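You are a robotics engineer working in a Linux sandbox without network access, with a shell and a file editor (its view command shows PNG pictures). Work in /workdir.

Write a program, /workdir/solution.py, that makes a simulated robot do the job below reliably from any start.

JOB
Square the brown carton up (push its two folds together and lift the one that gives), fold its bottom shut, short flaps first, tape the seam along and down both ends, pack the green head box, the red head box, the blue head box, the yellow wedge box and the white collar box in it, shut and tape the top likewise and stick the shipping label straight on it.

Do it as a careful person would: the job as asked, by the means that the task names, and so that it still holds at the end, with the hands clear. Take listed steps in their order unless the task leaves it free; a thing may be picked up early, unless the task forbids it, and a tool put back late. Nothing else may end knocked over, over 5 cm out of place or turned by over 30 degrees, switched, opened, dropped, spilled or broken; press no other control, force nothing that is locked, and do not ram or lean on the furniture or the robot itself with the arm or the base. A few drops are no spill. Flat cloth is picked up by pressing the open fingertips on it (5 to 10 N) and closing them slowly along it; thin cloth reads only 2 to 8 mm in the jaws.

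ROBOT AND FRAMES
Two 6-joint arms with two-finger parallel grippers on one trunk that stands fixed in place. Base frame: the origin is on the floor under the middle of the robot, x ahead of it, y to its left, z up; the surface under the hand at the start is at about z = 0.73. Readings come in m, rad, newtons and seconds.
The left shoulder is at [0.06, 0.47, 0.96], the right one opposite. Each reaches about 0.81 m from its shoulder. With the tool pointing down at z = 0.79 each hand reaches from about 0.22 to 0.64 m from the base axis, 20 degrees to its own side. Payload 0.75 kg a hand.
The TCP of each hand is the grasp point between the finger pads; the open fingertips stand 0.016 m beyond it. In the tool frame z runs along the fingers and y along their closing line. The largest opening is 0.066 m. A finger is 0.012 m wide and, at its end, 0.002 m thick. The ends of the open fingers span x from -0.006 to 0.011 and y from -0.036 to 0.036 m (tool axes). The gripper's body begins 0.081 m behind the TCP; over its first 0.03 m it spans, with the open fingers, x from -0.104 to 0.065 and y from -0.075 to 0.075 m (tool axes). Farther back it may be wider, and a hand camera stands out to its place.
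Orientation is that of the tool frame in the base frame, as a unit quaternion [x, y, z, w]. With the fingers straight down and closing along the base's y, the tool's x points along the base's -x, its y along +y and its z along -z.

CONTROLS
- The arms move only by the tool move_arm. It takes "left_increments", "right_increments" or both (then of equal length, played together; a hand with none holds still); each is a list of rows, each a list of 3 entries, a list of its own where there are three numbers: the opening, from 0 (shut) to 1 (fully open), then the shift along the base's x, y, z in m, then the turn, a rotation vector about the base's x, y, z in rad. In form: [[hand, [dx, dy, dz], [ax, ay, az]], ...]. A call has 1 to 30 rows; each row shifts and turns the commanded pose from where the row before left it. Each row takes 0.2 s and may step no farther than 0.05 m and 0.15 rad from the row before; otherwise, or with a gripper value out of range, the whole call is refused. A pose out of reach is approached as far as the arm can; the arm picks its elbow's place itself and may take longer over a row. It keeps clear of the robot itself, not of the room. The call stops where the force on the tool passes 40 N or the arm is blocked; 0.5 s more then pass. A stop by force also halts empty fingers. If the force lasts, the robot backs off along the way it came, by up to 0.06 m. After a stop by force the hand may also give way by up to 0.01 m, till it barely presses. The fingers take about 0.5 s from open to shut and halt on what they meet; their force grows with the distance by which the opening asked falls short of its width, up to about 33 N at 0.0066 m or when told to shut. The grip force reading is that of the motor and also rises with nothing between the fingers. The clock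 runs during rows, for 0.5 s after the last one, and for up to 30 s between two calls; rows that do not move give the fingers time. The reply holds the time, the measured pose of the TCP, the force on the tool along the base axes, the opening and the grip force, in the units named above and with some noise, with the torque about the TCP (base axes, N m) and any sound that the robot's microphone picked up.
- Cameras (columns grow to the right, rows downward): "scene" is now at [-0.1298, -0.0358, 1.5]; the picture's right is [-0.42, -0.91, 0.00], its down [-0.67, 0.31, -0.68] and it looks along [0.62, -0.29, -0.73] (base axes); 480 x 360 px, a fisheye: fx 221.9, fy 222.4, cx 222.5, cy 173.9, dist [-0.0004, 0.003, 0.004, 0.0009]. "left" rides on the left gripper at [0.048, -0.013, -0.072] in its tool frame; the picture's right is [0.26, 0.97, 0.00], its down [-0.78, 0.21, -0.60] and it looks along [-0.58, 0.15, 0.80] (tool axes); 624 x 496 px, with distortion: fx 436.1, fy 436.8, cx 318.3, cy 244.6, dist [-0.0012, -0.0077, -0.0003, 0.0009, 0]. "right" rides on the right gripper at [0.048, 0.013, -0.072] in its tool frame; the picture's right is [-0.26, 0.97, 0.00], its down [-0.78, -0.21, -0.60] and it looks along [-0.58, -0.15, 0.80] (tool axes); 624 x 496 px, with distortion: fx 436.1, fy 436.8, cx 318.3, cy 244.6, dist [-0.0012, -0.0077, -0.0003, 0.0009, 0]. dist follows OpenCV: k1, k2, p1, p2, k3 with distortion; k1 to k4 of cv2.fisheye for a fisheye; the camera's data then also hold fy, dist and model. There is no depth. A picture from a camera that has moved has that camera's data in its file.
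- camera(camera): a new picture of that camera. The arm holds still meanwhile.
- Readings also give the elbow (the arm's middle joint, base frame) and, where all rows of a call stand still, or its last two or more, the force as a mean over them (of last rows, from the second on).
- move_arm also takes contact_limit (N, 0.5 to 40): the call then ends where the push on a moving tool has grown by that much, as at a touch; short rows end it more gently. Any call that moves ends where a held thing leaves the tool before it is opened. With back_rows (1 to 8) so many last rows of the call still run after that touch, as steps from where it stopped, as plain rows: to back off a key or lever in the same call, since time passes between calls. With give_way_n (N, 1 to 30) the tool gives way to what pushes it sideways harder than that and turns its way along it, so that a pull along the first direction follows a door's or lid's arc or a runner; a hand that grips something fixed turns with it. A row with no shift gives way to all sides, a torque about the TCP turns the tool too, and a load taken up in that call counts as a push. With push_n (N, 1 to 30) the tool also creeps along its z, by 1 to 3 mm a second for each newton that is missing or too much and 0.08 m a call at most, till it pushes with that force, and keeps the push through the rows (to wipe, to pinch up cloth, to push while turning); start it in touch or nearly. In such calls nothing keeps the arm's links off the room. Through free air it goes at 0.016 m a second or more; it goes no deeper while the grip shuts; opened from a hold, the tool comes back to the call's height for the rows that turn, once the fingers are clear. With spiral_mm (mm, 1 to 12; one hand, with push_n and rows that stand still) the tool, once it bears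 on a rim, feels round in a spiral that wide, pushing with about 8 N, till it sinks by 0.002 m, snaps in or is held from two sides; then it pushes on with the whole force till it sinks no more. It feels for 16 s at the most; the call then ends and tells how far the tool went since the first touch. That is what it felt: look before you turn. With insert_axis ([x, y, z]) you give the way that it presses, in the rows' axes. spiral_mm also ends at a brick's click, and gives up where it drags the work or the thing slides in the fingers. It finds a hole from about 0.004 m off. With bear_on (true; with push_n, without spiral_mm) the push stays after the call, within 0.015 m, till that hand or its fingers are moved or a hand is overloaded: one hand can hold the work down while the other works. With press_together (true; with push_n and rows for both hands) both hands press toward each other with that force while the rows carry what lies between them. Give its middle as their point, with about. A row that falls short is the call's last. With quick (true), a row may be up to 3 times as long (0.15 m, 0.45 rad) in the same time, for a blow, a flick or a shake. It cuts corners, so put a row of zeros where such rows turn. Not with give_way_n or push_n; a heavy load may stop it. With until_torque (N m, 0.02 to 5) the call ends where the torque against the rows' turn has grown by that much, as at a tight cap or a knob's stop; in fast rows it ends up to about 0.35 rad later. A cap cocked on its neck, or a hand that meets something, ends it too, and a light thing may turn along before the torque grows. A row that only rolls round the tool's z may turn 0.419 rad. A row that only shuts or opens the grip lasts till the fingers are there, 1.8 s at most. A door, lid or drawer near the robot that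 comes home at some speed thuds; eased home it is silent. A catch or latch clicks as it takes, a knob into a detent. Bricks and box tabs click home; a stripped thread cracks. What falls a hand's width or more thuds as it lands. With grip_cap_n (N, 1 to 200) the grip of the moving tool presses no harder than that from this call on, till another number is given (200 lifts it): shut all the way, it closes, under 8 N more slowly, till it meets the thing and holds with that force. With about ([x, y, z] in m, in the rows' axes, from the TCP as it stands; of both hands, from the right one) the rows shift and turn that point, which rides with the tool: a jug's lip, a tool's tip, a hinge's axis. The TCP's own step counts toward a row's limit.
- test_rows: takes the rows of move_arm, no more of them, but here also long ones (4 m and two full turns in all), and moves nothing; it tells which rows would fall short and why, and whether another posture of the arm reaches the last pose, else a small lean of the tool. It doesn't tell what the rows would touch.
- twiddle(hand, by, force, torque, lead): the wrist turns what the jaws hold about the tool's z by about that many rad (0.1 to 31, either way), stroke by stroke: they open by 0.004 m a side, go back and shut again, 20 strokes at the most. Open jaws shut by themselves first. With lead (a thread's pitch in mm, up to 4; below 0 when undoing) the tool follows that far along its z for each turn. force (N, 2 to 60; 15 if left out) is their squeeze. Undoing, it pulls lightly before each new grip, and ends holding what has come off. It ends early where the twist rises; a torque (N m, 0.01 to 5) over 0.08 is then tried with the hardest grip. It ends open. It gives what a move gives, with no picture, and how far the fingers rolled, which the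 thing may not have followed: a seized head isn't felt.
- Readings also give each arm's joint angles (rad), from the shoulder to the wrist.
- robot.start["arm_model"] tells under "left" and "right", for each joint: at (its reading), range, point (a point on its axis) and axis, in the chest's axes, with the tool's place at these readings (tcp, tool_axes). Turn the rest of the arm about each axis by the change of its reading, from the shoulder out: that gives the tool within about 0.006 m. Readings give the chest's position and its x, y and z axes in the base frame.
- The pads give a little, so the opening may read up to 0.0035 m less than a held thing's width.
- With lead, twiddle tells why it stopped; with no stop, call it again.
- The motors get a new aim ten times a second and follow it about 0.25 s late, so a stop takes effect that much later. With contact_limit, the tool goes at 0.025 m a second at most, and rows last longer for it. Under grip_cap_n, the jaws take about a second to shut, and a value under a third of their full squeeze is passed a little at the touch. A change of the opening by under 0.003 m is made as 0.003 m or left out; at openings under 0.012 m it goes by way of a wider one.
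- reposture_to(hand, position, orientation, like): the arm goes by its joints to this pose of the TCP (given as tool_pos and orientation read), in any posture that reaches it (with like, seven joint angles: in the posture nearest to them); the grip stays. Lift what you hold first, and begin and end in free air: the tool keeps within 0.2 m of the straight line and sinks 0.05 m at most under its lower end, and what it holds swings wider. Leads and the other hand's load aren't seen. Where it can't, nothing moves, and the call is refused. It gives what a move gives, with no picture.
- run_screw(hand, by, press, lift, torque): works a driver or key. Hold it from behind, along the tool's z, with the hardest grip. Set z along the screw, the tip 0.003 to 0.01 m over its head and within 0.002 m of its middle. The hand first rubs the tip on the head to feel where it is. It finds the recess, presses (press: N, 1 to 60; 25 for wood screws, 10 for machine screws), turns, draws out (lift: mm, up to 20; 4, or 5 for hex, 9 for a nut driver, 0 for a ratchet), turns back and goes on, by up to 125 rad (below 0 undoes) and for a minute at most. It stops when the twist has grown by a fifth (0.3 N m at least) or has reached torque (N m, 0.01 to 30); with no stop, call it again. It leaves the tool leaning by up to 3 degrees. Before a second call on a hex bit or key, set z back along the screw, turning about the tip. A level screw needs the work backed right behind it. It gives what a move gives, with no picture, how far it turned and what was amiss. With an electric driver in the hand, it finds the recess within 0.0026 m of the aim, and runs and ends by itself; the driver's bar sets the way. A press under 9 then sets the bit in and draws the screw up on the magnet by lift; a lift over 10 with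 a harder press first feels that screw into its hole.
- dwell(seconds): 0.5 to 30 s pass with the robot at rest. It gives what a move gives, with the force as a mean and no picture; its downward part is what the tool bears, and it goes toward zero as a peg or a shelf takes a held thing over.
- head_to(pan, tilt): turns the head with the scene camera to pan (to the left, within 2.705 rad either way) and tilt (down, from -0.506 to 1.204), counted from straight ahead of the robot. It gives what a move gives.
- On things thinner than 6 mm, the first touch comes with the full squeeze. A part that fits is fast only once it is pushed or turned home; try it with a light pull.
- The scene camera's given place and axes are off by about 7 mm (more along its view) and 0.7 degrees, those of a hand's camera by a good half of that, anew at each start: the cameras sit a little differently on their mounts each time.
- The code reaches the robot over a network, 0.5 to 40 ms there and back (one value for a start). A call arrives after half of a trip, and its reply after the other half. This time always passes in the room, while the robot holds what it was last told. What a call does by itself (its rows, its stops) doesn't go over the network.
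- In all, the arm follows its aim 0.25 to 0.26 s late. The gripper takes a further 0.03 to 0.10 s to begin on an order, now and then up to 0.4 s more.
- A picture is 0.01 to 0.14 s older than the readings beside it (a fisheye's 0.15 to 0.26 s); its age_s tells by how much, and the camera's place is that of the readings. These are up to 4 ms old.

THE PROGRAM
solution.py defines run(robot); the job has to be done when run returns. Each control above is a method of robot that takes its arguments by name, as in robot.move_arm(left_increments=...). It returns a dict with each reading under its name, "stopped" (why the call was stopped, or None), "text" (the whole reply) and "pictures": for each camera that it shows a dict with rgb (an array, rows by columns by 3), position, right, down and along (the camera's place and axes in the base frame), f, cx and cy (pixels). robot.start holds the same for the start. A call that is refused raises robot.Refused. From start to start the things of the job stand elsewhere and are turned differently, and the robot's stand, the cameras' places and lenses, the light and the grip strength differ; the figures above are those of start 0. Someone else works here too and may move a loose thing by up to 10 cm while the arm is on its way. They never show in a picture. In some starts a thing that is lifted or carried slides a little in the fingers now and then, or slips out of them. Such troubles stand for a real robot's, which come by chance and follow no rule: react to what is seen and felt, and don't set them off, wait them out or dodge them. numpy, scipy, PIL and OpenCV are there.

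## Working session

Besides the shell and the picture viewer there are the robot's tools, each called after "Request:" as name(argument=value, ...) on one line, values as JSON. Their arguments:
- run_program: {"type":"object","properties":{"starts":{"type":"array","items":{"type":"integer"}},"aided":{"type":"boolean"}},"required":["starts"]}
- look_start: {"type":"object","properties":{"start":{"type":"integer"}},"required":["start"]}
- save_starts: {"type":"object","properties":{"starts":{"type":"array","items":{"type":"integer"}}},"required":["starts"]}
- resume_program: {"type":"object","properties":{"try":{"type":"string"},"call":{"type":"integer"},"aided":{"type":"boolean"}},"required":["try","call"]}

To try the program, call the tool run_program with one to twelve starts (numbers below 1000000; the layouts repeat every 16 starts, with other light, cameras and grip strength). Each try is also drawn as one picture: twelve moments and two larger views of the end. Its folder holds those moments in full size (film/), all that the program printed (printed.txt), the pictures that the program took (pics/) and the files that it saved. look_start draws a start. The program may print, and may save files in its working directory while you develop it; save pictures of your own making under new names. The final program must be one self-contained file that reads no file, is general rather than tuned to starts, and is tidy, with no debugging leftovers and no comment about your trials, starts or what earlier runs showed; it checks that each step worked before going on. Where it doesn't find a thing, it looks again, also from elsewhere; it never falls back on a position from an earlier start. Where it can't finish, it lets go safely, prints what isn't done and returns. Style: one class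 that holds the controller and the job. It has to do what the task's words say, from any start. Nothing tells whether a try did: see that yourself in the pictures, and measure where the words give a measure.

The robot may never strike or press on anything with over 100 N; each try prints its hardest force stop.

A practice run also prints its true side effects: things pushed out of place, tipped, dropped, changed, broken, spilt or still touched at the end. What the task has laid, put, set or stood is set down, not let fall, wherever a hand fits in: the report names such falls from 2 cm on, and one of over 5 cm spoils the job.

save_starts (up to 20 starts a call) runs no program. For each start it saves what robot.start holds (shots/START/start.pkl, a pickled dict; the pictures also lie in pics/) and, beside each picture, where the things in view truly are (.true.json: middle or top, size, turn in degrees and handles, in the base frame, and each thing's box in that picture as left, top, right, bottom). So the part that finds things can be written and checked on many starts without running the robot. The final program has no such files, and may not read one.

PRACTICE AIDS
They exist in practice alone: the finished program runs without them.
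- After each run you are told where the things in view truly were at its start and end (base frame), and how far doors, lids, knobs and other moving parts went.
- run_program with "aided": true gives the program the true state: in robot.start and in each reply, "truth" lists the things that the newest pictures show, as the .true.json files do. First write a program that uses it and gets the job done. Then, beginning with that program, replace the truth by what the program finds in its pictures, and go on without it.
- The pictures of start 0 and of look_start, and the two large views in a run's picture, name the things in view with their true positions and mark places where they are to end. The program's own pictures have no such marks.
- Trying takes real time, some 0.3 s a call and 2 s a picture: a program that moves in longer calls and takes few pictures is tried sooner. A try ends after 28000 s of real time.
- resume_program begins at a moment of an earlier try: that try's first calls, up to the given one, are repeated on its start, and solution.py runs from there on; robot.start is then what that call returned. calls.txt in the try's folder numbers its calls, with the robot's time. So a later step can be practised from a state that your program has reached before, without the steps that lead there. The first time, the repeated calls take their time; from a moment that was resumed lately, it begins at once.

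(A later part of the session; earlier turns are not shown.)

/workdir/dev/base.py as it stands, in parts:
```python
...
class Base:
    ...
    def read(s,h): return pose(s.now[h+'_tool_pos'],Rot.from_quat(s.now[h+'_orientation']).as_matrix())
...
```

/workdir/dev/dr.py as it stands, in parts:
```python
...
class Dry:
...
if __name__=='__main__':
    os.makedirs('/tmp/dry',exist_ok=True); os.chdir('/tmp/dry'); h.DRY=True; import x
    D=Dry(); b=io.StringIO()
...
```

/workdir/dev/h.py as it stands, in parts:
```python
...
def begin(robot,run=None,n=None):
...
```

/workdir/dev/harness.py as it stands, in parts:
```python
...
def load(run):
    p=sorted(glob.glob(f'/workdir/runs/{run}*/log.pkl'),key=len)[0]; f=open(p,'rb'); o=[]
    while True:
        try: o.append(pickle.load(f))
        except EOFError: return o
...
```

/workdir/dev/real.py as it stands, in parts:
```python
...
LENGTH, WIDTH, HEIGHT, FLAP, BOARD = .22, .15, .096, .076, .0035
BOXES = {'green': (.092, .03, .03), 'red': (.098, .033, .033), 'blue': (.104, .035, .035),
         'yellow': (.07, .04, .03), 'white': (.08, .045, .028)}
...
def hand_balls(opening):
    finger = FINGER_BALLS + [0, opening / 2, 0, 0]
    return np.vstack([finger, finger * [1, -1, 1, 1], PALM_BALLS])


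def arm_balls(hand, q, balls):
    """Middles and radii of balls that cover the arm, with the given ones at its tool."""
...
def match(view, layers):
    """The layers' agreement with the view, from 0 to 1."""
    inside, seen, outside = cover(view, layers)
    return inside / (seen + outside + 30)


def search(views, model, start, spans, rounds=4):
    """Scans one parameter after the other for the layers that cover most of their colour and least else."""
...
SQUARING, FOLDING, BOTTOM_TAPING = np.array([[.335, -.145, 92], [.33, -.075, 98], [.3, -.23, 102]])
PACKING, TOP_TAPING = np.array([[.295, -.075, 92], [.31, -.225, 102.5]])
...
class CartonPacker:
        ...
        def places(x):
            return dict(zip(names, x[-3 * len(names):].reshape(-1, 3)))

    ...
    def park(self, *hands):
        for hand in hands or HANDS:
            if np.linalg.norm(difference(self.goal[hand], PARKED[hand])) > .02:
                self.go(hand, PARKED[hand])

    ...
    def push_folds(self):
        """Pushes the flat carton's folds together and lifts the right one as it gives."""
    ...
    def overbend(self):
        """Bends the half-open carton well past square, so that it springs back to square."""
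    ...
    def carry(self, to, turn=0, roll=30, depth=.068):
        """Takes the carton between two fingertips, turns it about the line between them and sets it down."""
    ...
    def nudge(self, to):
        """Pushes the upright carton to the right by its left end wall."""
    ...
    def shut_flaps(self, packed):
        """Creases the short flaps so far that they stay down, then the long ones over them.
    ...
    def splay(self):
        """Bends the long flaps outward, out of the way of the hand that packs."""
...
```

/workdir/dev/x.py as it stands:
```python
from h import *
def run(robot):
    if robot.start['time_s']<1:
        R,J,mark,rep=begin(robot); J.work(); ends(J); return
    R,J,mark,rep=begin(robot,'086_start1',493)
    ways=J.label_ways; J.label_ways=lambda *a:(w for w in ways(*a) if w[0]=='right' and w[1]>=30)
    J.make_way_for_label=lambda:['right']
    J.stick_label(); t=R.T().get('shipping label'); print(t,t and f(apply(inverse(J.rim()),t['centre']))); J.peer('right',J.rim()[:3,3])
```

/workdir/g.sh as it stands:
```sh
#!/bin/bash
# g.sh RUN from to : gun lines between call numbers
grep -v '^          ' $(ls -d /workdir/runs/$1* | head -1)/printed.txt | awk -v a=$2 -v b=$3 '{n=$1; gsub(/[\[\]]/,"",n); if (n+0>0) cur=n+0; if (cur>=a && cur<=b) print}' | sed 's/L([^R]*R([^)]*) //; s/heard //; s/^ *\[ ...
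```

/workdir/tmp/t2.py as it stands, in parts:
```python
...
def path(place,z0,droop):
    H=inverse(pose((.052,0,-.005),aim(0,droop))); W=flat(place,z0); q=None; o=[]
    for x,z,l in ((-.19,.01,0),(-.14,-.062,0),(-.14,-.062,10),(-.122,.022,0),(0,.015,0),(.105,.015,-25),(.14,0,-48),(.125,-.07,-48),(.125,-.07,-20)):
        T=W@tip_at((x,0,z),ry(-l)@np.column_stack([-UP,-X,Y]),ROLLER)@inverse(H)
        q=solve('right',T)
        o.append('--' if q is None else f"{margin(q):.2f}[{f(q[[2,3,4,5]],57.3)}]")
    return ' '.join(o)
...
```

```bash
cd /workdir; for s in 0 2 4 5 8 15; do stat -c "%n %y" runs/090_start$s/x.py runs/090_start$s/printed.txt runs/090_start$s/film.png 2>/dev/null| cut -c6-60 | tr '\n' ' '; echo; done; ls runs/090_start0 runs/090_start0/film; ./g.sh 090_start2 346 400 | grep -v -E '^(3[0-9][0-9]) (gripped|swung)' | cut -c1-170
```

```text
090_start0/x.py 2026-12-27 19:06:24.753515391 +0000 090_start0/printed.txt 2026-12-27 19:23:41.198244541 +0 090_start0/film.png 1970-01-01 00:00:00.000000000 +0000 
090_start2/x.py 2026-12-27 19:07:10.645077315 +0000 090_start2/printed.txt 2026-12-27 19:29:45.001905576 +0 090_start2/film.png 1970-01-01 00:00:00.000000000 +0000 
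090_start4/x.py 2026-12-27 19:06:26.750098319 +0000 090_start4/printed.txt 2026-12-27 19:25:23.897917302 +0 090_start4/film.png 1970-01-01 00:00:00.000000000 +0000 
090_start5/x.py 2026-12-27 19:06:25.968997479 +0000 090_start5/printed.txt 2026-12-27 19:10:08.337958419 +0 090_start5/film.png 1970-01-01 00:00:00.000000000 +0000 
090_start8/x.py 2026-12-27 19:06:24.943390031 +0000 090_start8/printed.txt 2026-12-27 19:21:36.937927495 +0 090_start8/film.png 1970-01-01 00:00:00.000000000 +0000 
090_start15/x.py 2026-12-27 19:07:07.051054740 +0000 090_start15/printed.txt 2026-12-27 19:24:24.053919990 + 090_start15/film.png 1970-01-01 00:00:00.000000000 +000 
runs/090_start0:
calls.txt
film
film.png
log.pkl
pics
printed.txt
solution.py
state_109.pkl
state_146.pkl
state_157.pkl
state_165.pkl
state_29.pkl
state_45.pkl
state_53.pkl
state_78.pkl
state_98.pkl
x.py

runs/090_start0/film:
00_0s.png
01_31s.png
02_63s.png
03_99s.png
04_116s.png
05_158s.png
06_191s.png
07_271s.png
08_313s.png
09_408s.png
10_476s.png
11_533s.png
351 see gun roller(-160 -9 16) psi-9 ax(0 100 -2) est-true(10 -6 1) held(50 -8 -12 a-2 -37 -1) in hand -2 -0 -2 0 -27 -0
355 (-.142 -.058, -8) 0 e(3 3 4) F(0 1 -2) w22 | roller(-139 -5 -54) psi-8 ax(-3 100 -0) est-true(7 -8 0) held(51 -6 -12 a0 -37 -1)
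357 (-.126 -.046, -6) 9 e(-2 7 0) F(0 -8 -7) w23 | roller(-128 -2 -48) psi-10 ax(-4 100 -0) est-true(23 -6 3) held(50 -3 -12 a-1 -38 -7)
358 (-.126 -.046, -6) 12 e(-5 11 0) F(1 -5 -6) w24 | roller(-127 3 -47) psi-11 ax(-8 100 2) est-true(31 -7 3) held(50 -2 -12 a-0 -37 -10)
359 (-.126 -.038, -6) 9 e(-6 12 -0) F(1 -3 -7) w24 | roller(-127 3 -40) psi-11 ax(-7 100 2) est-true(33 -8 4) held(49 -3 -12 a-1 -37 -10)
360 (-.126 -.038, -6) 12 e(-6 12 0) F(0 -6 -7) w24 | roller(-127 4 -40) psi-12 ax(-4 100 2) est-true(32 -7 3) held(50 -3 -12 a-3 -37 -9) rip
361 (-.126 -.028, -6) 9 e(-6 13 -0) F(0 -2 -6) w24 | roller(-128 4 -31) psi-12 ax(-9 100 2) est-true(34 -8 4) held(49 -4 -12 a-0 -37 -10)
362 (-.126 -.028, -6) 12 e(-6 13 1) F(-1 -6 -6) w24 | roller(-127 4 -30) psi-12 ax(-7 100 2) est-true(32 -8 3) held(49 -2 -12 a-1 -37 -10) rip
363 (-.126 -.014, -6) 9 e(-6 14 0) F(0 -3 -7) w25 | roller(-127 6 -15) psi-12 ax(-11 99 3) est-true(35 -10 3) held(49 -4 -12 a1 -36 -11)
364 (-.126 -.014, -6) 12 e(-6 13 1) F(1 -7 -7) w25 | roller(-126 7 -14) psi-12 ax(-8 100 3) est-true(33 -10 3) held(50 -3 -12 a-0 -36 -10) rip
365 (-.127 .008, -5) 4 e(-3 4 -0) F(0 -2 -6) w22 | roller(-128 4 3) psi-7 ax(-6 100 2) est-true(17 -10 5) held(47 -5 -13 a1 -37 -4)
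366 (-.084 .026, 2) 0 e(-1 -1 1) F(-1 -2 -4) w22 | roller(-89 -3 20) psi0 ax(-3 100 -2) est-true(13 -5 6) held(47 -7 -12 a-0 -38 -3)
367 (-.084 .016, 2) 9 e(1 -2 7) F(1 -1 14) w22 | roller(-86 2 16) psi2 ax(-2 100 2) est-true(6 -17 6) held(46 -7 -13 a-0 -35 -0) rip
368 (-.01 .016, 6) 8 e(-1 -5 5) F(-0 -4 8) w22 | roller(-14 7 16) psi6 ax(-2 100 4) est-true(7 -16 5) held(47 -7 -11 a-0 -34 -1) rip, rip
372 (.108 .016, 0) 8 e(1 -2 3) F(1 -3 8) w22 | roller(109 7 16) psi1 ax(-1 100 5) est-true(6 -13 4) held(47 -7 -8 a0 -34 -0) rip, rip, rip
373 (.136 -.02, -57) 0 e(-0 -3 4) F(-1 -9 -5) w22 | roller(134 8 -18) psi-56 ax(6 100 2) est-true(8 -11 -0) held(44 -7 -3 a-1 -33 1)
375 (.127 -.02, -57) 9 e(0 -1 -0) F(-1 11 -3) w23 | roller(130 6 -26) psi-54 ax(5 100 2) est-true(1 -10 8) held(44 -9 -4 a0 -34 4) rip
376 (.135 -.038, -57) 0 e(0 1 1) F(0 1 -1) w23 | roller(146 5 -46) psi-52 ax(6 100 2) est-true(-3 -10 9) held(46 -8 -2 a0 -33 5)
377 (.127 -.039, -57) 9 e(5 -4 -3) F(-1 7 -3) w24 | roller(129 5 -49) psi-53 ax(10 99 0) est-true(-2 -14 10) held(45 -9 -3 a-1 -32 6)
378 (.127 -.039, -57) 12 e(5 -5 -2) F(0 9 -4) w24 | roller(129 4 -49) psi-52 ax(9 100 0) est-true(-4 -12 12) held(44 -10 -4 a-0 -33 7)
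379 (.127 -.039, -57) 14 e(9 -7 -3) F(-1 14 -3) w24 | roller(129 3 -53) psi-50 ax(11 99 0) est-true(-8 -13 16) held(44 -10 -3 a-0 -32 9)
#took [True, True, True, True, True, True, False] 0
380 (.12 .13, -10) 0 e(-2 2 -3) F(-0 0 -7) w22 | roller(119 -3 124) psi-10 ax(-0 100 -0) est-true(8 -0 2) held(48 -9 -5 a-1 -37 0) snap
384 see gun roller(-154 -2 9) psi-8 ax(-2 100 -0) est-true(8 -9 -3) held(46 -7 -13 a0 -37 -1) in hand -10 -0 -2 0 -27 -0
388 (-.142 -.058, -8) 0 e(1 3 4) F(1 0 -3) w22 | roller(-133 -2 -51) psi-8 ax(0 100 0) est-true(6 -9 -3) held(46 -6 -13 a-1 -37 -0)
390 (-.126 -.046, -6) 9 e(-3 7 -1) F(2 -6 -7) w24 | roller(-126 3 -46) psi-11 ax(-4 100 2) est-true(26 -7 -1) held(45 -3 -12 a-1 -37 -7)
391 (-.126 -.046, -6) 12 e(-4 11 -0) F(2 -7 -8) w25 | roller(-129 7 -44) psi-13 ax(-7 100 3) est-true(38 -11 -1) held(46 -3 -12 a-1 -36 -11) rip
392 (-.126 -.028, -6) 9 e(-5 12 -0) F(1 -2 -7) w24 | roller(-127 8 -26) psi-12 ax(-10 99 3) est-true(38 -12 -1) held(45 -3 -13 a1 -36 -12)
393 (-.126 -.028, -6) 12 e(-5 13 1) F(0 -6 -7) w25 | roller(-128 11 -25) psi-13 ax(-13 99 5) est-true(40 -14 -1) held(45 -3 -13 a2 -35 -13) rip
394 (-.126 -.014, -6) 9 e(-5 13 -1) F(1 -3 -6) w24 | roller(-128 14 -13) psi-13 ax(-12 99 7) est-true(41 -17 -1) held(44 -4 -13 a2 -34 -12)
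395 (-.126 -.014, -6) 12 e(-6 14 0) F(2 -7 -6) w25 | roller(-129 15 -12) psi-14 ax(-14 99 7) est-true(41 -17 -1) held(45 -3 -13 a2 -34 -13)
396 (-.126 -.014, -6) 14 e(-7 16 1) F(1 -7 -6) w26 | roller(-127 18 -10) psi-14 ax(-18 98 9) est-true(44 -18 -1) held(45 -2 -13 a4 -34 -14)
397 (-.127 .008, -5) 4 e(-2 7 2) F(0 -1 -5) w22 | roller(-126 5 7) psi-8 ax(-4 100 2) est-true(24 -10 3) held(41 -6 -13 a-1 -37 -6)
398 (-.084 .026, 2) 0 e(-1 -0 1) F(-1 -1 -5) w22 | roller(-87 -1 23) psi-0 ax(-2 100 -2) est-true(15 -5 4) held(42 -7 -14 a-1 -38 -3)
399 (-.084 .016, 2) 9 e(2 -1 4) F(2 -0 14) w22 | roller(-81 4 16) psi2 ax(-2 100 2) est-true(6 -16 3) held(41 -7 -15 a-0 -35 0) rip
400 (-.01 .016, 6) 8 e(2 -4 3) F(-0 -3 6) w22 | roller(-8 15 17) psi7 ax(-15 99 3) est-true(5 -24 2) held(42 -6 -15 a7 -34 -2) rip, rip
```

```bash
cd /workdir; c() { ./g.sh $1 $2 $3 | sed -E 's/ e\([^)]*\) F\([^)]*\) w[0-9]+ \| roller//; s/ ax\([^)]*\)//; s/est-true/d/' | cut -c1-130; }; c 090_start2 401 412; echo; c 090_start8 271 305; echo; c 090_start4 251 300; echo; c 090_start15 267 312
```

```text
404 (.108 .016, 0) 8(116 12 13) psi2 d(3 -14 1) held(42 -8 -9 a1 -34 1) rip, rip, rip
405 (.136 -.02, -57) 0(140 8 -17) psi-55 d(5 -10 -1) held(40 -8 -4 a1 -34 1)
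407 (.127 -.02, -57) 9(129 7 -19) psi-55 d(3 -13 3) held(38 -9 -5 a-0 -33 3) rip
408 (.135 -.038, -57) 0(146 7 -39) psi-54 d(2 -11 3) held(39 -8 -4 a1 -34 2)
409 (.127 -.039, -57) 9(128 4 -42) psi-55 d(2 -12 5) held(38 -9 -5 a1 -34 4) rip
#took [True, True, True, True, True, True, True] 2
410 (.12 .13, -10) 0(132 3 128) psi-8 d(-1 -5 -0) held(43 -9 -7 a1 -36 3) snap

276 see gun roller(-152 19 19) psi-8 d(0 -25 -13) held(48 -0 -8 a2 -31 -1) in hand -17 -0 -2 -0 -27 -0
281 (-.142 -.058, -8) 0(-136 19 -41) psi-8 d(-1 -24 -12) held(48 -0 -7 a-1 -30 -0)
283 (-.126 -.046, -6) 9(-128 24 -36) psi-11 d(18 -18 -10) held(47 3 -7 a-0 -32 -7)
284 (-.126 -.046, -6) 12(-127 26 -35) psi-12 d(27 -18 -9) held(47 4 -7 a-1 -33 -10)
285 (-.126 -.038, -6) 9(-128 26 -27) psi-13 d(31 -18 -9) held(46 4 -7 a-0 -33 -11)
286 (-.126 -.038, -6) 12(-128 26 -26) psi-13 d(30 -18 -9) held(47 4 -7 a-0 -33 -11)
287 (-.126 -.028, -6) 9(-127 23 -17) psi-13 d(31 -14 -9) held(47 4 -7 a-3 -33 -11)
288 (-.126 -.028, -6) 12(-127 23 -17) psi-13 d(29 -14 -8) held(46 5 -7 a-3 -33 -10)
289 (-.126 -.028, -6) 14(-128 26 -16) psi-13 d(32 -18 -9) held(47 5 -7 a-0 -32 -12)
290 (-.126 -.014, -6) 9(-126 27 -3) psi-12 d(32 -19 -8) held(46 4 -8 a1 -32 -12)
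291 (-.126 -.014, -6) 12(-128 27 -3) psi-14 d(32 -17 -9) held(46 4 -7 a-1 -33 -12)
292 (-.126 -.014, -6) 14(-130 27 -3) psi-14 d(36 -17 -9) held(46 5 -7 a0 -33 -13)
293 (-.127 .008, -5) 4(-111 12 17) psi-4 d(1 -8 -6) held(43 1 -8 a-2 -36 -0)
294 (-.084 .026, 2) 0(-85 13 32) psi1 d(3 -11 -5) held(42 1 -9 a2 -35 -2)
295 (-.084 .016, 2) 9(-86 18 16) psi1 d(2 -14 -3) held(40 0 -9 a1 -34 -1)
296 (-.084 .016, 2) 12(-86 18 16) psi1 d(2 -15 -4) held(40 -0 -9 a1 -34 -1)
297 (-.084 .016, 2) 14(-83 15 16) psi2 d(-3 -12 -3) held(39 -1 -9 a-2 -35 1)
298 (-.01 .016, 6) 8(-12 20 17) psi6 d(-1 -17 -5) held(40 0 -9 a3 -34 -1)
304 (.108 .016, 0) 8(110 20 15) psi0 d(-1 -13 -4) held(40 0 -7 a2 -34 -0)
FAILED RuntimeError('a move was cut short (right hand out of reach, approached as far as the arm can)') ['run:4', 'work:1830', 'ta

256 see gun roller(-157 -7 17) psi-8 d(1 8 -3) held(52 -3 5 a-0 -37 0) in hand -5 -0 -2 0 -27 -0
260 (-.142 -.058, -8) 0(-141 -5 -51) psi-8 d(2 7 -3) held(51 -2 4 a-2 -37 0)
262 (-.126 -.046, -6) 9(-126 5 -45) psi-10 d(18 3 -1) held(51 1 3 a1 -36 -7)
263 (-.126 -.046, -6) 12(-126 9 -45) psi-11 d(26 0 0) held(51 1 3 a2 -36 -10) rip
264 (-.126 -.028, -6) 9(-126 9 -27) psi-11 d(28 -1 0) held(51 0 2 a3 -35 -11)
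265 (-.126 -.028, -6) 12(-128 10 -25) psi-12 d(30 -0 -0) held(51 0 2 a2 -35 -11) rip
266 (-.126 -.014, -6) 9(-128 10 -12) psi-11 d(30 -1 0) held(50 -1 2 a3 -35 -11)
267 (-.126 -.014, -6) 12(-129 11 -12) psi-12 d(30 1 1) held(50 1 2 a2 -36 -11) rip
268 (-.127 .008, -5) 4(-123 -9 5) psi-6 d(11 17 3) held(47 -1 2 a3 -41 -4)
269 (-.084 .026, 2) 0(-94 -11 24) psi-1 d(13 16 4) held(47 -2 2 a3 -41 -5)
270 (-.084 .016, 2) 9(-90 -4 16) psi1 d(6 5 3) held(47 -3 1 a2 -38 -2) rip
271 (-.01 .016, 6) 8(-11 2 17) psi7 d(-1 3 -0) held(48 -2 1 a-1 -36 1) rip, rip
275 (.108 .016, 0) 8(109 11 16) psi1 d(-1 -6 -0) held(48 -2 -3 a4 -35 -0) rip, rip, rip
276 (.136 -.02, -57) 0(139 9 -20) psi-54 d(-1 -2 1) held(48 -5 -5 a1 -37 1)
278 (.127 -.02, -57) 9(131 9 -29) psi-52 d(-10 -6 11) held(48 -5 -5 a-1 -35 7) rip
279 (.135 -.038, -57) 0(150 10 -47) psi-51 d(-12 -4 11) held(49 -5 -5 a-1 -36 7)
280 (.127 -.039, -57) 9(132 8 -53) psi-51 d(-14 -5 15) held(48 -5 -5 a-2 -35 9)
281 (.127 -.039, -57) 12(131 6 -53) psi-51 d(-15 -4 16) held(48 -5 -5 a-3 -35 9)
282 (.127 -.039, -57) 14(132 6 -53) psi-49 d(-19 -5 19) held(48 -5 -5 a-2 -34 11)
#took [True, True, True, True, True, True, False] 0
283 (.12 .13, -10) 0(142 6 128) psi-3 d(-21 3 -2) held(50 -3 -2 a-3 -36 8) snap
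287 see gun roller(-133 -1 14) psi-1 d(-21 4 -6) held(48 -2 3 a1 -36 7) in hand -10 -0 -2 0 -27 -0
292 (-.142 -.058, -8) 0(-126 0 -49) psi-5 d(-8 3 -5) held(48 -1 2 a-1 -36 3) rip, snap
294 (-.126 -.046, -6) 9(-127 10 -44) psi-11 d(26 1 -1) held(46 0 1 a1 -36 -9) rip
295 (-.126 -.028, -6) 9(-128 16 -25) psi-12 d(31 -6 -1) held(46 -0 1 a3 -34 -11)
296 (-.126 -.028, -6) 12(-128 20 -24) psi-13 d(36 -8 -2) held(46 -1 -0 a6 -34 -13)
297 (-.126 -.028, -6) 14(-128 27 -23) psi-14 d(42 -14 -2) held(47 0 -0 a8 -32 -16)
298 (-.126 -.014, -6) 9(-127 23 -12) psi-13 d(37 -11 -1) held(45 -1 0 a5 -33 -13)
299 (-.126 -.014, -6) 12(-127 23 -11) psi-13 d(36 -12 -1) held(45 -1 0 a5 -33 -13)
300 (-.126 -.014, -6) 14(-128 23 -10) psi-14 d(42 -11 -1) held(46 -0 0 a6 -33 -15)

272 see gun roller(-160 -6 18) psi-9 d(2 6 2) held(50 1 1 a2 -38 -2) in hand -2 -0 -2 0 -27 -0
276 (-.142 -.058, -8) 0(-143 -6 -56) psi-9 d(-0 6 2) held(50 2 -0 a0 -38 -1)
278 (-.126 -.046, -6) 9(-128 1 -51) psi-10 d(15 7 5) held(49 5 0 a-1 -38 -6)
279 (-.126 -.046, -6) 12(-128 5 -50) psi-11 d(24 3 5) held(50 5 -0 a1 -37 -10)
280 (-.126 -.038, -6) 9(-127 5 -41) psi-11 d(24 3 5) held(49 5 -0 a1 -37 -10)
281 (-.126 -.038, -6) 12(-126 4 -40) psi-11 d(25 2 5) held(49 5 -0 a2 -37 -11) rip
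282 (-.126 -.028, -6) 9(-126 6 -32) psi-11 d(25 3 5) held(49 4 -0 a1 -37 -10)
283 (-.126 -.028, -6) 12(-127 6 -32) psi-11 d(25 3 5) held(50 5 -0 a1 -37 -10) rip
284 (-.126 -.014, -6) 9(-127 5 -18) psi-11 d(27 3 6) held(49 4 0 a2 -37 -11)
285 (-.126 -.014, -6) 12(-126 6 -18) psi-11 d(25 3 6) held(49 5 -0 a2 -37 -11)
286 (-.126 -.014, -6) 14(-128 13 -17) psi-13 d(35 -2 6) held(49 5 -0 a5 -36 -15)
287 (-.127 .008, -5) 4(-127 1 -2) psi-7 d(12 6 8) held(46 3 -2 a4 -39 -6)
288 (-.084 .026, 2) 0(-96 -7 17) psi-1 d(9 12 9) held(44 1 -2 a0 -40 -4) rip
290 (-.084 .016, 2) 9(-88 -4 16) psi0 d(3 -0 9) held(43 2 -3 a4 -37 -3) rip
291 (-.01 .016, 6) 8(-7 -8 16) psi7 d(-4 7 6) held(44 1 -2 a-10 -36 4) rip, rip
295 (.108 .016, 0) 8(112 16 14) psi2 d(-6 -15 6) held(45 2 -6 a5 -34 -0) rip, rip, rip
296 (.136 -.02, -57) 0(133 11 -23) psi-55 d(3 -7 3) held(47 -1 -7 a-0 -36 1)
298 (.127 -.02, -57) 9(130 13 -30) psi-53 d(-6 -8 12) held(47 -2 -7 a1 -36 5) rip
299 (.135 -.038, -57) 0(144 11 -49) psi-52 d(-8 -6 13) held(48 -1 -7 a1 -36 5)
300 (.127 -.039, -57) 9(130 10 -54) psi-52 d(-10 -7 17) held(46 -3 -8 a0 -36 7)
301 (.127 -.039, -57) 12(130 9 -58) psi-49 d(-16 -8 23) held(46 -2 -9 a-3 -34 11)
302 (.127 -.039, -57) 14(132 10 -61) psi-48 d(-19 -9 25) held(46 -3 -8 a-3 -33 12)
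#took [True, True, True, True, True, True, False] 0
303 (.12 .13, -10) 0(144 9 122) psi-3 d(-27 -2 5) held(46 2 -6 a1 -36 8) snap
307 see gun roller(-134 -5 10) psi-1 d(-25 5 -10) held(45 2 -1 a-3 -36 8) in hand -17 0 -2 0 -27 -0
311 (-.142 -.058, -8) 0(-128 3 -45) psi-6 d(-11 -2 -7) held(44 2 -2 a-0 -36 3)
```

```bash
cd /workdir; for s in 0 2 4 8 15; do grep -E 'gripped|swung|refind gun right' runs/090_start$s/printed.txt | sed 's/L([^R]*R([^)]*) //; s/roller.*held/held/' | cut -c1-150 | tr '\n' ';'; python3 - $s <<'E'
import sys,pickle
f=open(f'/workdir/runs/090_start{sys.argv[1]}/log.pkl','rb'); m=0
try:
    while 1:
        r=pickle.load(f)[3]; m=max(m,r.get('right_grip_force',0))
except EOFError: print(' grip',m)
E
done; ls runs/07[6-9]*/pics runs/080*/pics runs/086*/pics | grep -v json | tr '\n' ' '
```

```text
159 refind gun right True 319 -583 10 err -1,1,0;163 gripped e(0 -1 -0) F(2 -2 4) w22 | held(52 1 -3 a-0 -10 -1);164 swung e(-1 -0 -3) F(-0 -0 -7) w22 | held(46 1 -6 a-0 -38 -0); grip 33.8
341 refind gun right True 358 -653 23 err 17,9,1;344 gripped e(-0 1 0) F(0 -1 4) w22 | held(73 2 -3 a-0 -10 0);345 swung e(-0 1 -0) F(-0 0 -6) w22 | held(64 4 3 a1 -37 0); grip 32.7
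244 refind gun right True 350 -710 22 err -10,-1,-0;249 gripped e(-0 -1 -1) F(1 0 0) w22 | held(43 3 -4 a-0 -10 -1);250 swung e(-0 -2 -1) F(1 -0 -7) w22 | held(38 3 -8 a-0 -28 -1); grip 28.8
264 refind gun right True 341 -655 21 err 5,2,1;269 gripped e(-0 -1 -1) F(2 -1 4) w22 | held(58 -1 -4 a-0 -10 0);270 swung e(1 -1 -3) F(0 -0 -6) w22 | held(56 0 -3 a0 -21 1); grip 31.3
259 refind gun right True 320 -540 8 err -4,-2,-1;265 gripped e(-1 -1 -1) F(3 -0 1) w22 | held(46 -1 -4 a0 -10 1);266 swung e(-2 -2 -2) F(-1 -0 -7) w22 | held(41 -1 -9 a0 -37 -1); grip 27.7
runs/076_start1/pics: 268_scene.png 279_scene.png 281_right.png 293_scene.png 339_scene.png 341_left.png 343_right.png 354_scene.png  runs/077_start1/pics: 295_scene.png  runs/078_start1/pics: 295_scene.png 332_scene.png 334_left.png 336_right.png  runs/080_start1/pics: 295_scene.png 333_scene.png 335_left.png 337_right.png  runs/086_start1/pics: 521_scene.png 558_scene.png 560_left.png 562_right.png 
```

```bash
cd /workdir; c() { grep -v '^          ' runs/$1/printed.txt | awk -v a=$2 -v b=$3 '{n=$1; gsub(/[\[\]]/,"",n); if (n+0>0) cur=n+0; if (cur>=a && cur<=b) print}' | sed -E 's/ w[0-9]+//g; s/ [tb]\[[^]]*\]//; s/ est c.*//' | cut -c1-170; }; c 090_start2 99 123; c 090_start2 237 262 | head -12; c 090_start0 53 78 | head -10
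```

```text
99 refind carton scene True 339 -142 89 err 6,8,-0
== laid @99 t=177.9 real=273
110 ready L(343 -17 729) e(1 -1 3) F(2 -1 0) R(334 -416 735) e(-0 -1 1) F(-2 0 1) | true(332 -224 737 h89 c2 t0) err(6 8 -0 h0)
111 2 L(342 -27 731) e(6 8 5) F(-4 12 5) R(334 -400 735) e(0 5 2) F(1 -8 1) | true(333 -221 737 h89 c2 t0) err(5 4 -1 h0)
112 2 L(344 -26 731) e(13 16 4) F(-5 20 9) R(335 -401 735) e(1 5 1) F(-0 -18 1) | true(334 -220 738 h89 c2 t1) err(4 3 -2 h0)
113 3 L(346 -25 731) e(20 23 3) F(-7 29 14) R(335 -400 738) e(1 5 2) F(0 -28 -3) | true(335 -218 739 h88 c2 t1) err(3 2 -3 h1)
114 6 L(347 -24 731) e(21 24 3) F(-7 29 14) R(336 -399 745) e(1 5 1) F(1 -27 -4) | true(336 -218 743 h88 c2 t2) err(2 1 -7 h1)
115 10 L(347 -24 731) e(21 23 3) F(-4 23 12) R(335 -398 756) e(1 5 2) F(1 -25 -2) | true(336 -217 749 h88 c2 t4) err(2 0 -12 h1)
116 15 L(348 -24 731) e(19 20 4) F(-2 16 9) R(335 -396 768) e(0 4 2) F(1 -21 -1) | true(336 -216 754 h88 c2 t6) err(2 -1 -18 h1)
117 22 L(348 -23 731) e(18 18 4) F(-1 12 10) R(334 -393 785) e(-1 1 2) F(-0 -20 -0) | true(336 -215 763 h88 c2 t8) err(1 -2 -27 h1)
118 32 L(349 -22 731) e(16 17 4) F(0 10 6) R(338 -388 808) e(3 -5 2) F(-2 -23 1) | true(339 -212 774 h88 c2 t12) err(-1 -5 -38 h1)
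119 45 L(359 -13 729) e(24 23 3) F(3 14 8) R(342 -372 834) e(6 -10 3) F(-2 -22 4) | true(346 -200 787 h88 c2 t16) err(-8 -17 -51 h1)
120 50 L(361 -14 730) e(25 21 3) F(-2 24 14) R(343 -367 844) e(7 -15 5) F(-1 -24 5) | true(347 -196 792 h88 c2 t18) err(-9 -21 -56 h1)
   [121] stopped: stopped in row 5 (right hand): the arm was blocked; the commanded pose is now the measured one
123 see 0.95 true(357 -208 737 h90 c2 t0) err(7 9 0 h0)
== opened @123 t=208.5 real=326
    true(357 -208 737 h90 c2 t0) err(8 9 -0 h0)
237 refind carton scene True 339 -145 91 err 6,8,-1
== laid @237 t=353.6 real=577
247 ready L(338 -21 729) e(2 -2 3) F(1 -2 -1) R(347 -418 735) e(0 1 1) F(-1 1 -3) | true(335 -227 737 h92 c2 t0) err(6 8 -0 h-0)
248 2 L(338 -30 731) e(7 8 5) F(-5 13 6) R(348 -404 738) e(2 4 4) F(3 -9 -0) | true(335 -224 737 h91 c2 t0) err(6 5 -0 h0)
249 2 L(339 -30 731) e(13 16 4) F(-7 23 11) R(349 -405 738) e(3 4 4) F(3 -20 1) | true(336 -224 737 h91 c2 t0) err(5 4 -0 h0)
250 3 L(341 -29 731) e(20 23 3) F(-8 29 16) R(350 -405 741) e(4 3 5) F(2 -29 -3) | true(337 -222 739 h91 c4 t0) err(4 3 -2 h1)
251 6 L(342 -29 731) e(20 23 2) F(-8 31 16) R(350 -404 749) e(4 4 5) F(2 -30 -2) | true(337 -222 742 h91 c6 t0) err(4 3 -6 h1)
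252 10 L(342 -29 731) e(19 22 3) F(-5 23 11) R(350 -402 760) e(3 4 6) F(2 -25 0) | true(338 -221 748 h91 c11 t0) err(4 2 -12 h1)
253 15 L(343 -28 731) e(18 19 3) F(-1 15 9) R(348 -398 771) e(2 5 5) F(1 -19 1) | true(338 -220 754 h91 c15 t0) err(4 0 -17 h1)
254 22 L(347 -26 730) e(20 19 2) F(0 12 1) R(348 -390 788) e(2 7 5) F(2 -15 1) | true(339 -215 762 h90 c22 t0) err(2 -4 -26 h1)
255 32 L(347 -26 730) e(18 16 3) F(1 9 2) R(347 -378 811) e(1 7 6) F(-1 -11 2) | true(340 -210 773 h90 c32 t0) err(2 -10 -37 h1)
256 45 L(347 -25 729) e(17 14 2) F(3 5 2) R(348 -356 839) e(2 8 7) F(-2 -10 4) | true(340 -199 787 h90 c45 t0) err(1 -21 -51 h1)
53 refind carton scene True 344 -146 90 err ?
== laid @53 t=116.2 real=198
63 ready L(347 -20 730) e(4 -1 3) F(1 -0 0) R(345 -419 734) e(-0 0 1) F(-1 -0 -3) | true(346 -219 736 h91 c2 t0) err(-1 -1 -0 h-0)
64 2 L(346 -31 733) e(8 8 5) F(-5 11 4) R(348 -403 737) e(2 7 4) F(1 -6 -0) | true(346 -216 736 h91 c2 t0) err(-2 -4 -0 h-0)
65 2 L(347 -31 732) e(15 15 3) F(-7 21 12) R(349 -404 737) e(3 6 4) F(2 -17 -1) | true(347 -216 736 h91 c2 t0) err(-3 -4 -0 h-0)
66 3 L(350 -29 732) e(22 24 2) F(-8 28 14) R(348 -403 738) e(2 7 3) F(1 -27 -2) | true(347 -214 737 h90 c3 t0) err(-3 -6 -1 h0)
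67 6 L(350 -29 732) e(22 24 2) F(-8 28 13) R(348 -402 746) e(2 7 3) F(2 -24 -2) | true(348 -213 741 h90 c6 t0) err(-3 -7 -5 h0)
68 10 L(350 -29 732) e(21 22 2) F(-2 20 11) R(347 -400 758) e(2 7 5) F(1 -22 -1) | true(348 -212 747 h90 c10 t0) err(-3 -8 -11 h0)
69 15 L(351 -29 732) e(19 19 3) F(-2 15 9) R(347 -397 770) e(1 7 4) F(1 -17 -1) | true(348 -211 753 h90 c15 t0) err(-3 -9 -17 h0)
70 22 L(351 -27 730) e(18 18 1) F(-0 10 4) R(345 -390 786) e(0 8 3) F(0 -14 2) | true(348 -208 761 h90 c21 t0) err(-3 -13 -25 h1)
```

```bash
cd /workdir; python3 - <<'E'
import re,glob
for p in sorted(glob.glob('runs/090_*/printed.txt')):
    L=open(p).read().split('\n')
    for i,l in enumerate(L):
        if ' ready ' in l:
            rows=[x for x in L[i:i+9] if re.match(r'\d+ (ready|\d+) L',x)][:6]
            out=[]
            for x in rows:
                m=re.search(r'L\((\S+) (\S+) (\S+)\).*?F\((\S+) (\S+) (\S+)\).*R\((\S+) (\S+) (\S+)\).*?F\((\S+) (\S+) (\S+)\).*c(\d+) t(\d+)',x).groups()
                out.append(f'z{int(m[2])-730},{int(m[8])-730} F{m[4]},{m[10]} c{m[12]}t{m[13]}')
            print(p[9:16],' | '.join(out[2:]))
E
```

```text
start0/ z2,7 F21,-17 c2t0 | z2,8 F28,-27 c3t0 | z2,16 F28,-24 c6t0 | z2,28 F20,-22 c10t0
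start15 z1,3 F22,-20 c2t0 | z1,5 F30,-30 c2t0 | z1,13 F31,-30 c2t2 | z1,24 F24,-27 c2t4
start15 z1,2 F22,-21 c2t0 | z1,5 F29,-29 c2t1 | z1,14 F31,-29 c2t2 | z1,25 F23,-26 c2t4
start15 z1,3 F21,-20 c2t0 | z1,7 F29,-28 c2t0 | z1,14 F30,-28 c3t1 | z1,25 F24,-25 c10t0
start2/ z1,5 F20,-18 c2t1 | z1,8 F29,-28 c2t1 | z1,15 F29,-27 c2t2 | z1,26 F23,-25 c2t4
start2/ z1,3 F23,-20 c2t0 | z1,5 F30,-28 c2t1 | z1,13 F31,-28 c2t2 | z1,24 F22,-25 c2t4
start2/ z1,4 F21,-18 c2t0 | z1,8 F28,-27 c2t1 | z1,16 F28,-27 c2t2 | z1,25 F22,-25 c2t4
start2/ z5,4 F23,-20 c2t0 | z5,8 F29,-28 c2t1 | z5,15 F28,-27 c2t2 | z5,25 F20,-24 c2t4
start2/ z1,8 F23,-20 c2t0 | z1,11 F29,-29 c4t0 | z1,19 F31,-30 c6t0 | z1,30 F23,-25 c11t0
start4/ z9,6 F4,-2 c2t0 | z10,9 F5,-0 c2t0 | z10,16 F4,0 c2t0 | z10,27 F-2,1 c2t0
start4/ z1,5 F23,-19 c2t0 | z1,9 F31,-30 c2t1 | z1,17 F30,-29 c7t0 | z1,29 F23,-23 c12t0
start8/ z4,1 F21,-20 c2t0 | z4,3 F31,-30 c2t1 | z4,11 F31,-29 c2t2 | z4,22 F23,-27 c2t3
start8/ z4,1 F23,-19 c2t0 | z4,3 F32,-30 c2t0 | z4,11 F32,-31 c2t2 | z4,21 F23,-27 c2t3
start8/ z4,5 F21,-20 c2t0 | z4,6 F31,-30 c3t0 | z4,14 F30,-28 c6t0 | z4,25 F22,-25 c10t0
```

```bash
cd /workdir; python3 - <<'E'
import sys; sys.dont_write_bytecode=True; sys.path.insert(0,'/workdir/dev')
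from h import *
for run in ('090_start2',):
    last={}
    for n,name,kw,r in load(run):
        for t in r.get('truth') or []:
            if 'box' in t['name'] and 'carton' not in t['name']:
                p=np.r_[t['centre'][:2],t['yaw']]; k=t['name'][:4]
                if t['centre'][2]<.75 and (k not in last or np.linalg.norm(p[:2]-last[k][:2])>.006): print(n,k,p); last[k]=p
    for n in (74,449,468):
        st=pickle.load(open(f'/workdir/runs/{run}/state_{n}.pkl','rb')); print(n,{k:v.round(3) for k,v in st['places'].items() if k in BOXES})
E
grep -E 'refind (red|yellow|white|green)' runs/090_start2/printed.txt
```

```text
1 gree [  0.277  -0.02  -10.   ]
1 red  [ 0.249  0.096 74.   ]
1 blue [ 0.425  0.232 42.   ]
1 yell [ 0.349  0.128 24.   ]
1 whit [  0.393   0.036 -47.   ]
31 red  [ 0.253  0.116 74.   ]
33 red  [ 0.266  0.187 75.   ]
42 red  [ 0.256  0.187 82.   ]
44 red  [ 0.246  0.189 93.   ]
44 yell [ 0.311  0.201 30.   ]
58 whit [  0.481   0.1   -60.   ]
70 gree [ 0.28  0.3  -1.  ]
427 red  [ 0.242  0.213 98.   ]
74 {'red': array([ 0.246,  0.198, 93.855]), 'blue': array([ 0.427,  0.244, 43.343]), 'yellow': array([ 0.314,  0.211, 30.828]), 'white': array([  0.486,   0.11 , 119.388]), 'green': array([   0.279,    0.307, -180.034])}
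449 {'red': array([ 0.246,  0.198, 93.855]), 'blue': array([ 0.427,  0.244, 43.343]), 'yellow': array([ 0.314,  0.211, 30.828]), 'white': array([  0.486,   0.11 , 119.388]), 'green': array([   0.279,    0.307, -180.034])}
468 {'red': array([ 0.246,  0.198, 93.855]), 'blue': array([ 0.427,  0.244, 43.343]), 'yellow': array([ 0.314,  0.211, 30.828]), 'white': array([  0.486,   0.11 , 119.388])}
32 refind yellow left True 349 135 25 err -0,7,1
47 refind red left True 245 197 93 err -0,8,0
49 refind white left True 394 44 134 err 1,8,1
62 refind green left True 282 -12 171 err 5,8,1
451 refind green left True 279 308 -181 err -1,8,-0
```

```bash
cd /workdir; grep -h -i -E 'stopped:' runs/*/printed.txt | sed -E 's/.*stopped: //; s/[0-9]+/N/g' | cut -c1-90 | sort | uniq -c | sort -rn | head; grep -l -i -E 'left the|slip|thud' runs/*/printed.txt | tr '\n' ' '; cat > tmp/sweep.py <<'E'
import sys; sys.dont_write_bytecode=True; sys.path.insert(0,'/workdir/dev')
from h import *
import dr,h,io,contextlib
os.chdir('/tmp/dry'); h.DRY=True
D=dr.Dry(); R,J,mark,rep=begin(D,'090_start0',53)
put=D.put; low={}
def p2(hand,T,q):
    put(hand,T,q)
    names=[f.name for f in traceback.extract_stack()]
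    if 'go' in names: return
    pts,r=arm_balls(hand,q,hand_balls(D.state[hand+'_width']))
    m=pts[:,2]-r<.772
    if m.any(): low.setdefault((tag,hand),[]).append(np.c_[pts[m],r[m]])
D.put=p2
with contextlib.redirect_stdout(io.StringIO()):
    J.places['carton']=SQUARING.copy()
    tag='push'; J.push_folds(); tag='over'; J.overbend(); J.corner=90; J.places['carton']=SQUARING+[.01,.02,0]
    tag='stand'; J.carry(FOLDING,90,30,HEIGHT/2); tag='flaps'; J.shut_flaps(False); tag='carry'; J.carry(BOTTOM_TAPING); J.upper[:]=90; J.park()
    tag='flip'; J.carry(PACKING,-180,195); tag='splay'; J.splay(); tag='nudge'; J.upper[:]=(53,92,53,92); J.nudge(TOP_TAPING)
for k,v in low.items():
    v=np.vstack(v); rr=np.sqrt(np.maximum(v[:,3]**2-np.maximum(v[:,2]-.772,0)**2,0)); print(k,'x',f([(v[:,0]-rr).min(),(v[:,0]+rr).max()]),'y',f([(v[:,1]-rr).min(),(v[:,1]+rr).max()]),'z',f([(v[:,2]-v[:,3]).min()]))
E
python3 tmp/sweep.py
```

```text
     16 stopped in row N (right hand): the force on the tool passed its limit at N N (the readings
      8 stopped in row N (right hand): the force on the tool changed by as much as was asked; the 
      8 stopped in row N (right hand): the arm was blocked; the commanded pose is now the measured
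      5 stopped in row N (left hand): the force on the tool changed by as much as was asked; the c
      4 stopped in row N (left hand): the force on the tool passed its limit at N N (the readings 
      1 stopped in row N (right hand): the held thing left the tool; the commanded pose is now the
      1 stopped in row N (right hand): the arm was blocked (hand on something outside); the comman
      1 stopped (right hand): the force on the tool passed its limit at N N (the readings are from
runs/009_start0/printed.txt runs/039_start0/printed.txt ('push', 'left') x 275 373 y -68 117 z 732
('push', 'right') x 328 374 y -477 -357 z 732
('over', 'left') x 298 376 y -48 150 z 734
('stand', 'left') x 313 344 y 66 108 z 765
('stand', 'right') x 326 412 y -373 -315 z 762
('flip', 'left') x 213 327 y -34 187 z 742
('flip', 'right') x 263 372 y -532 -264 z 736
```

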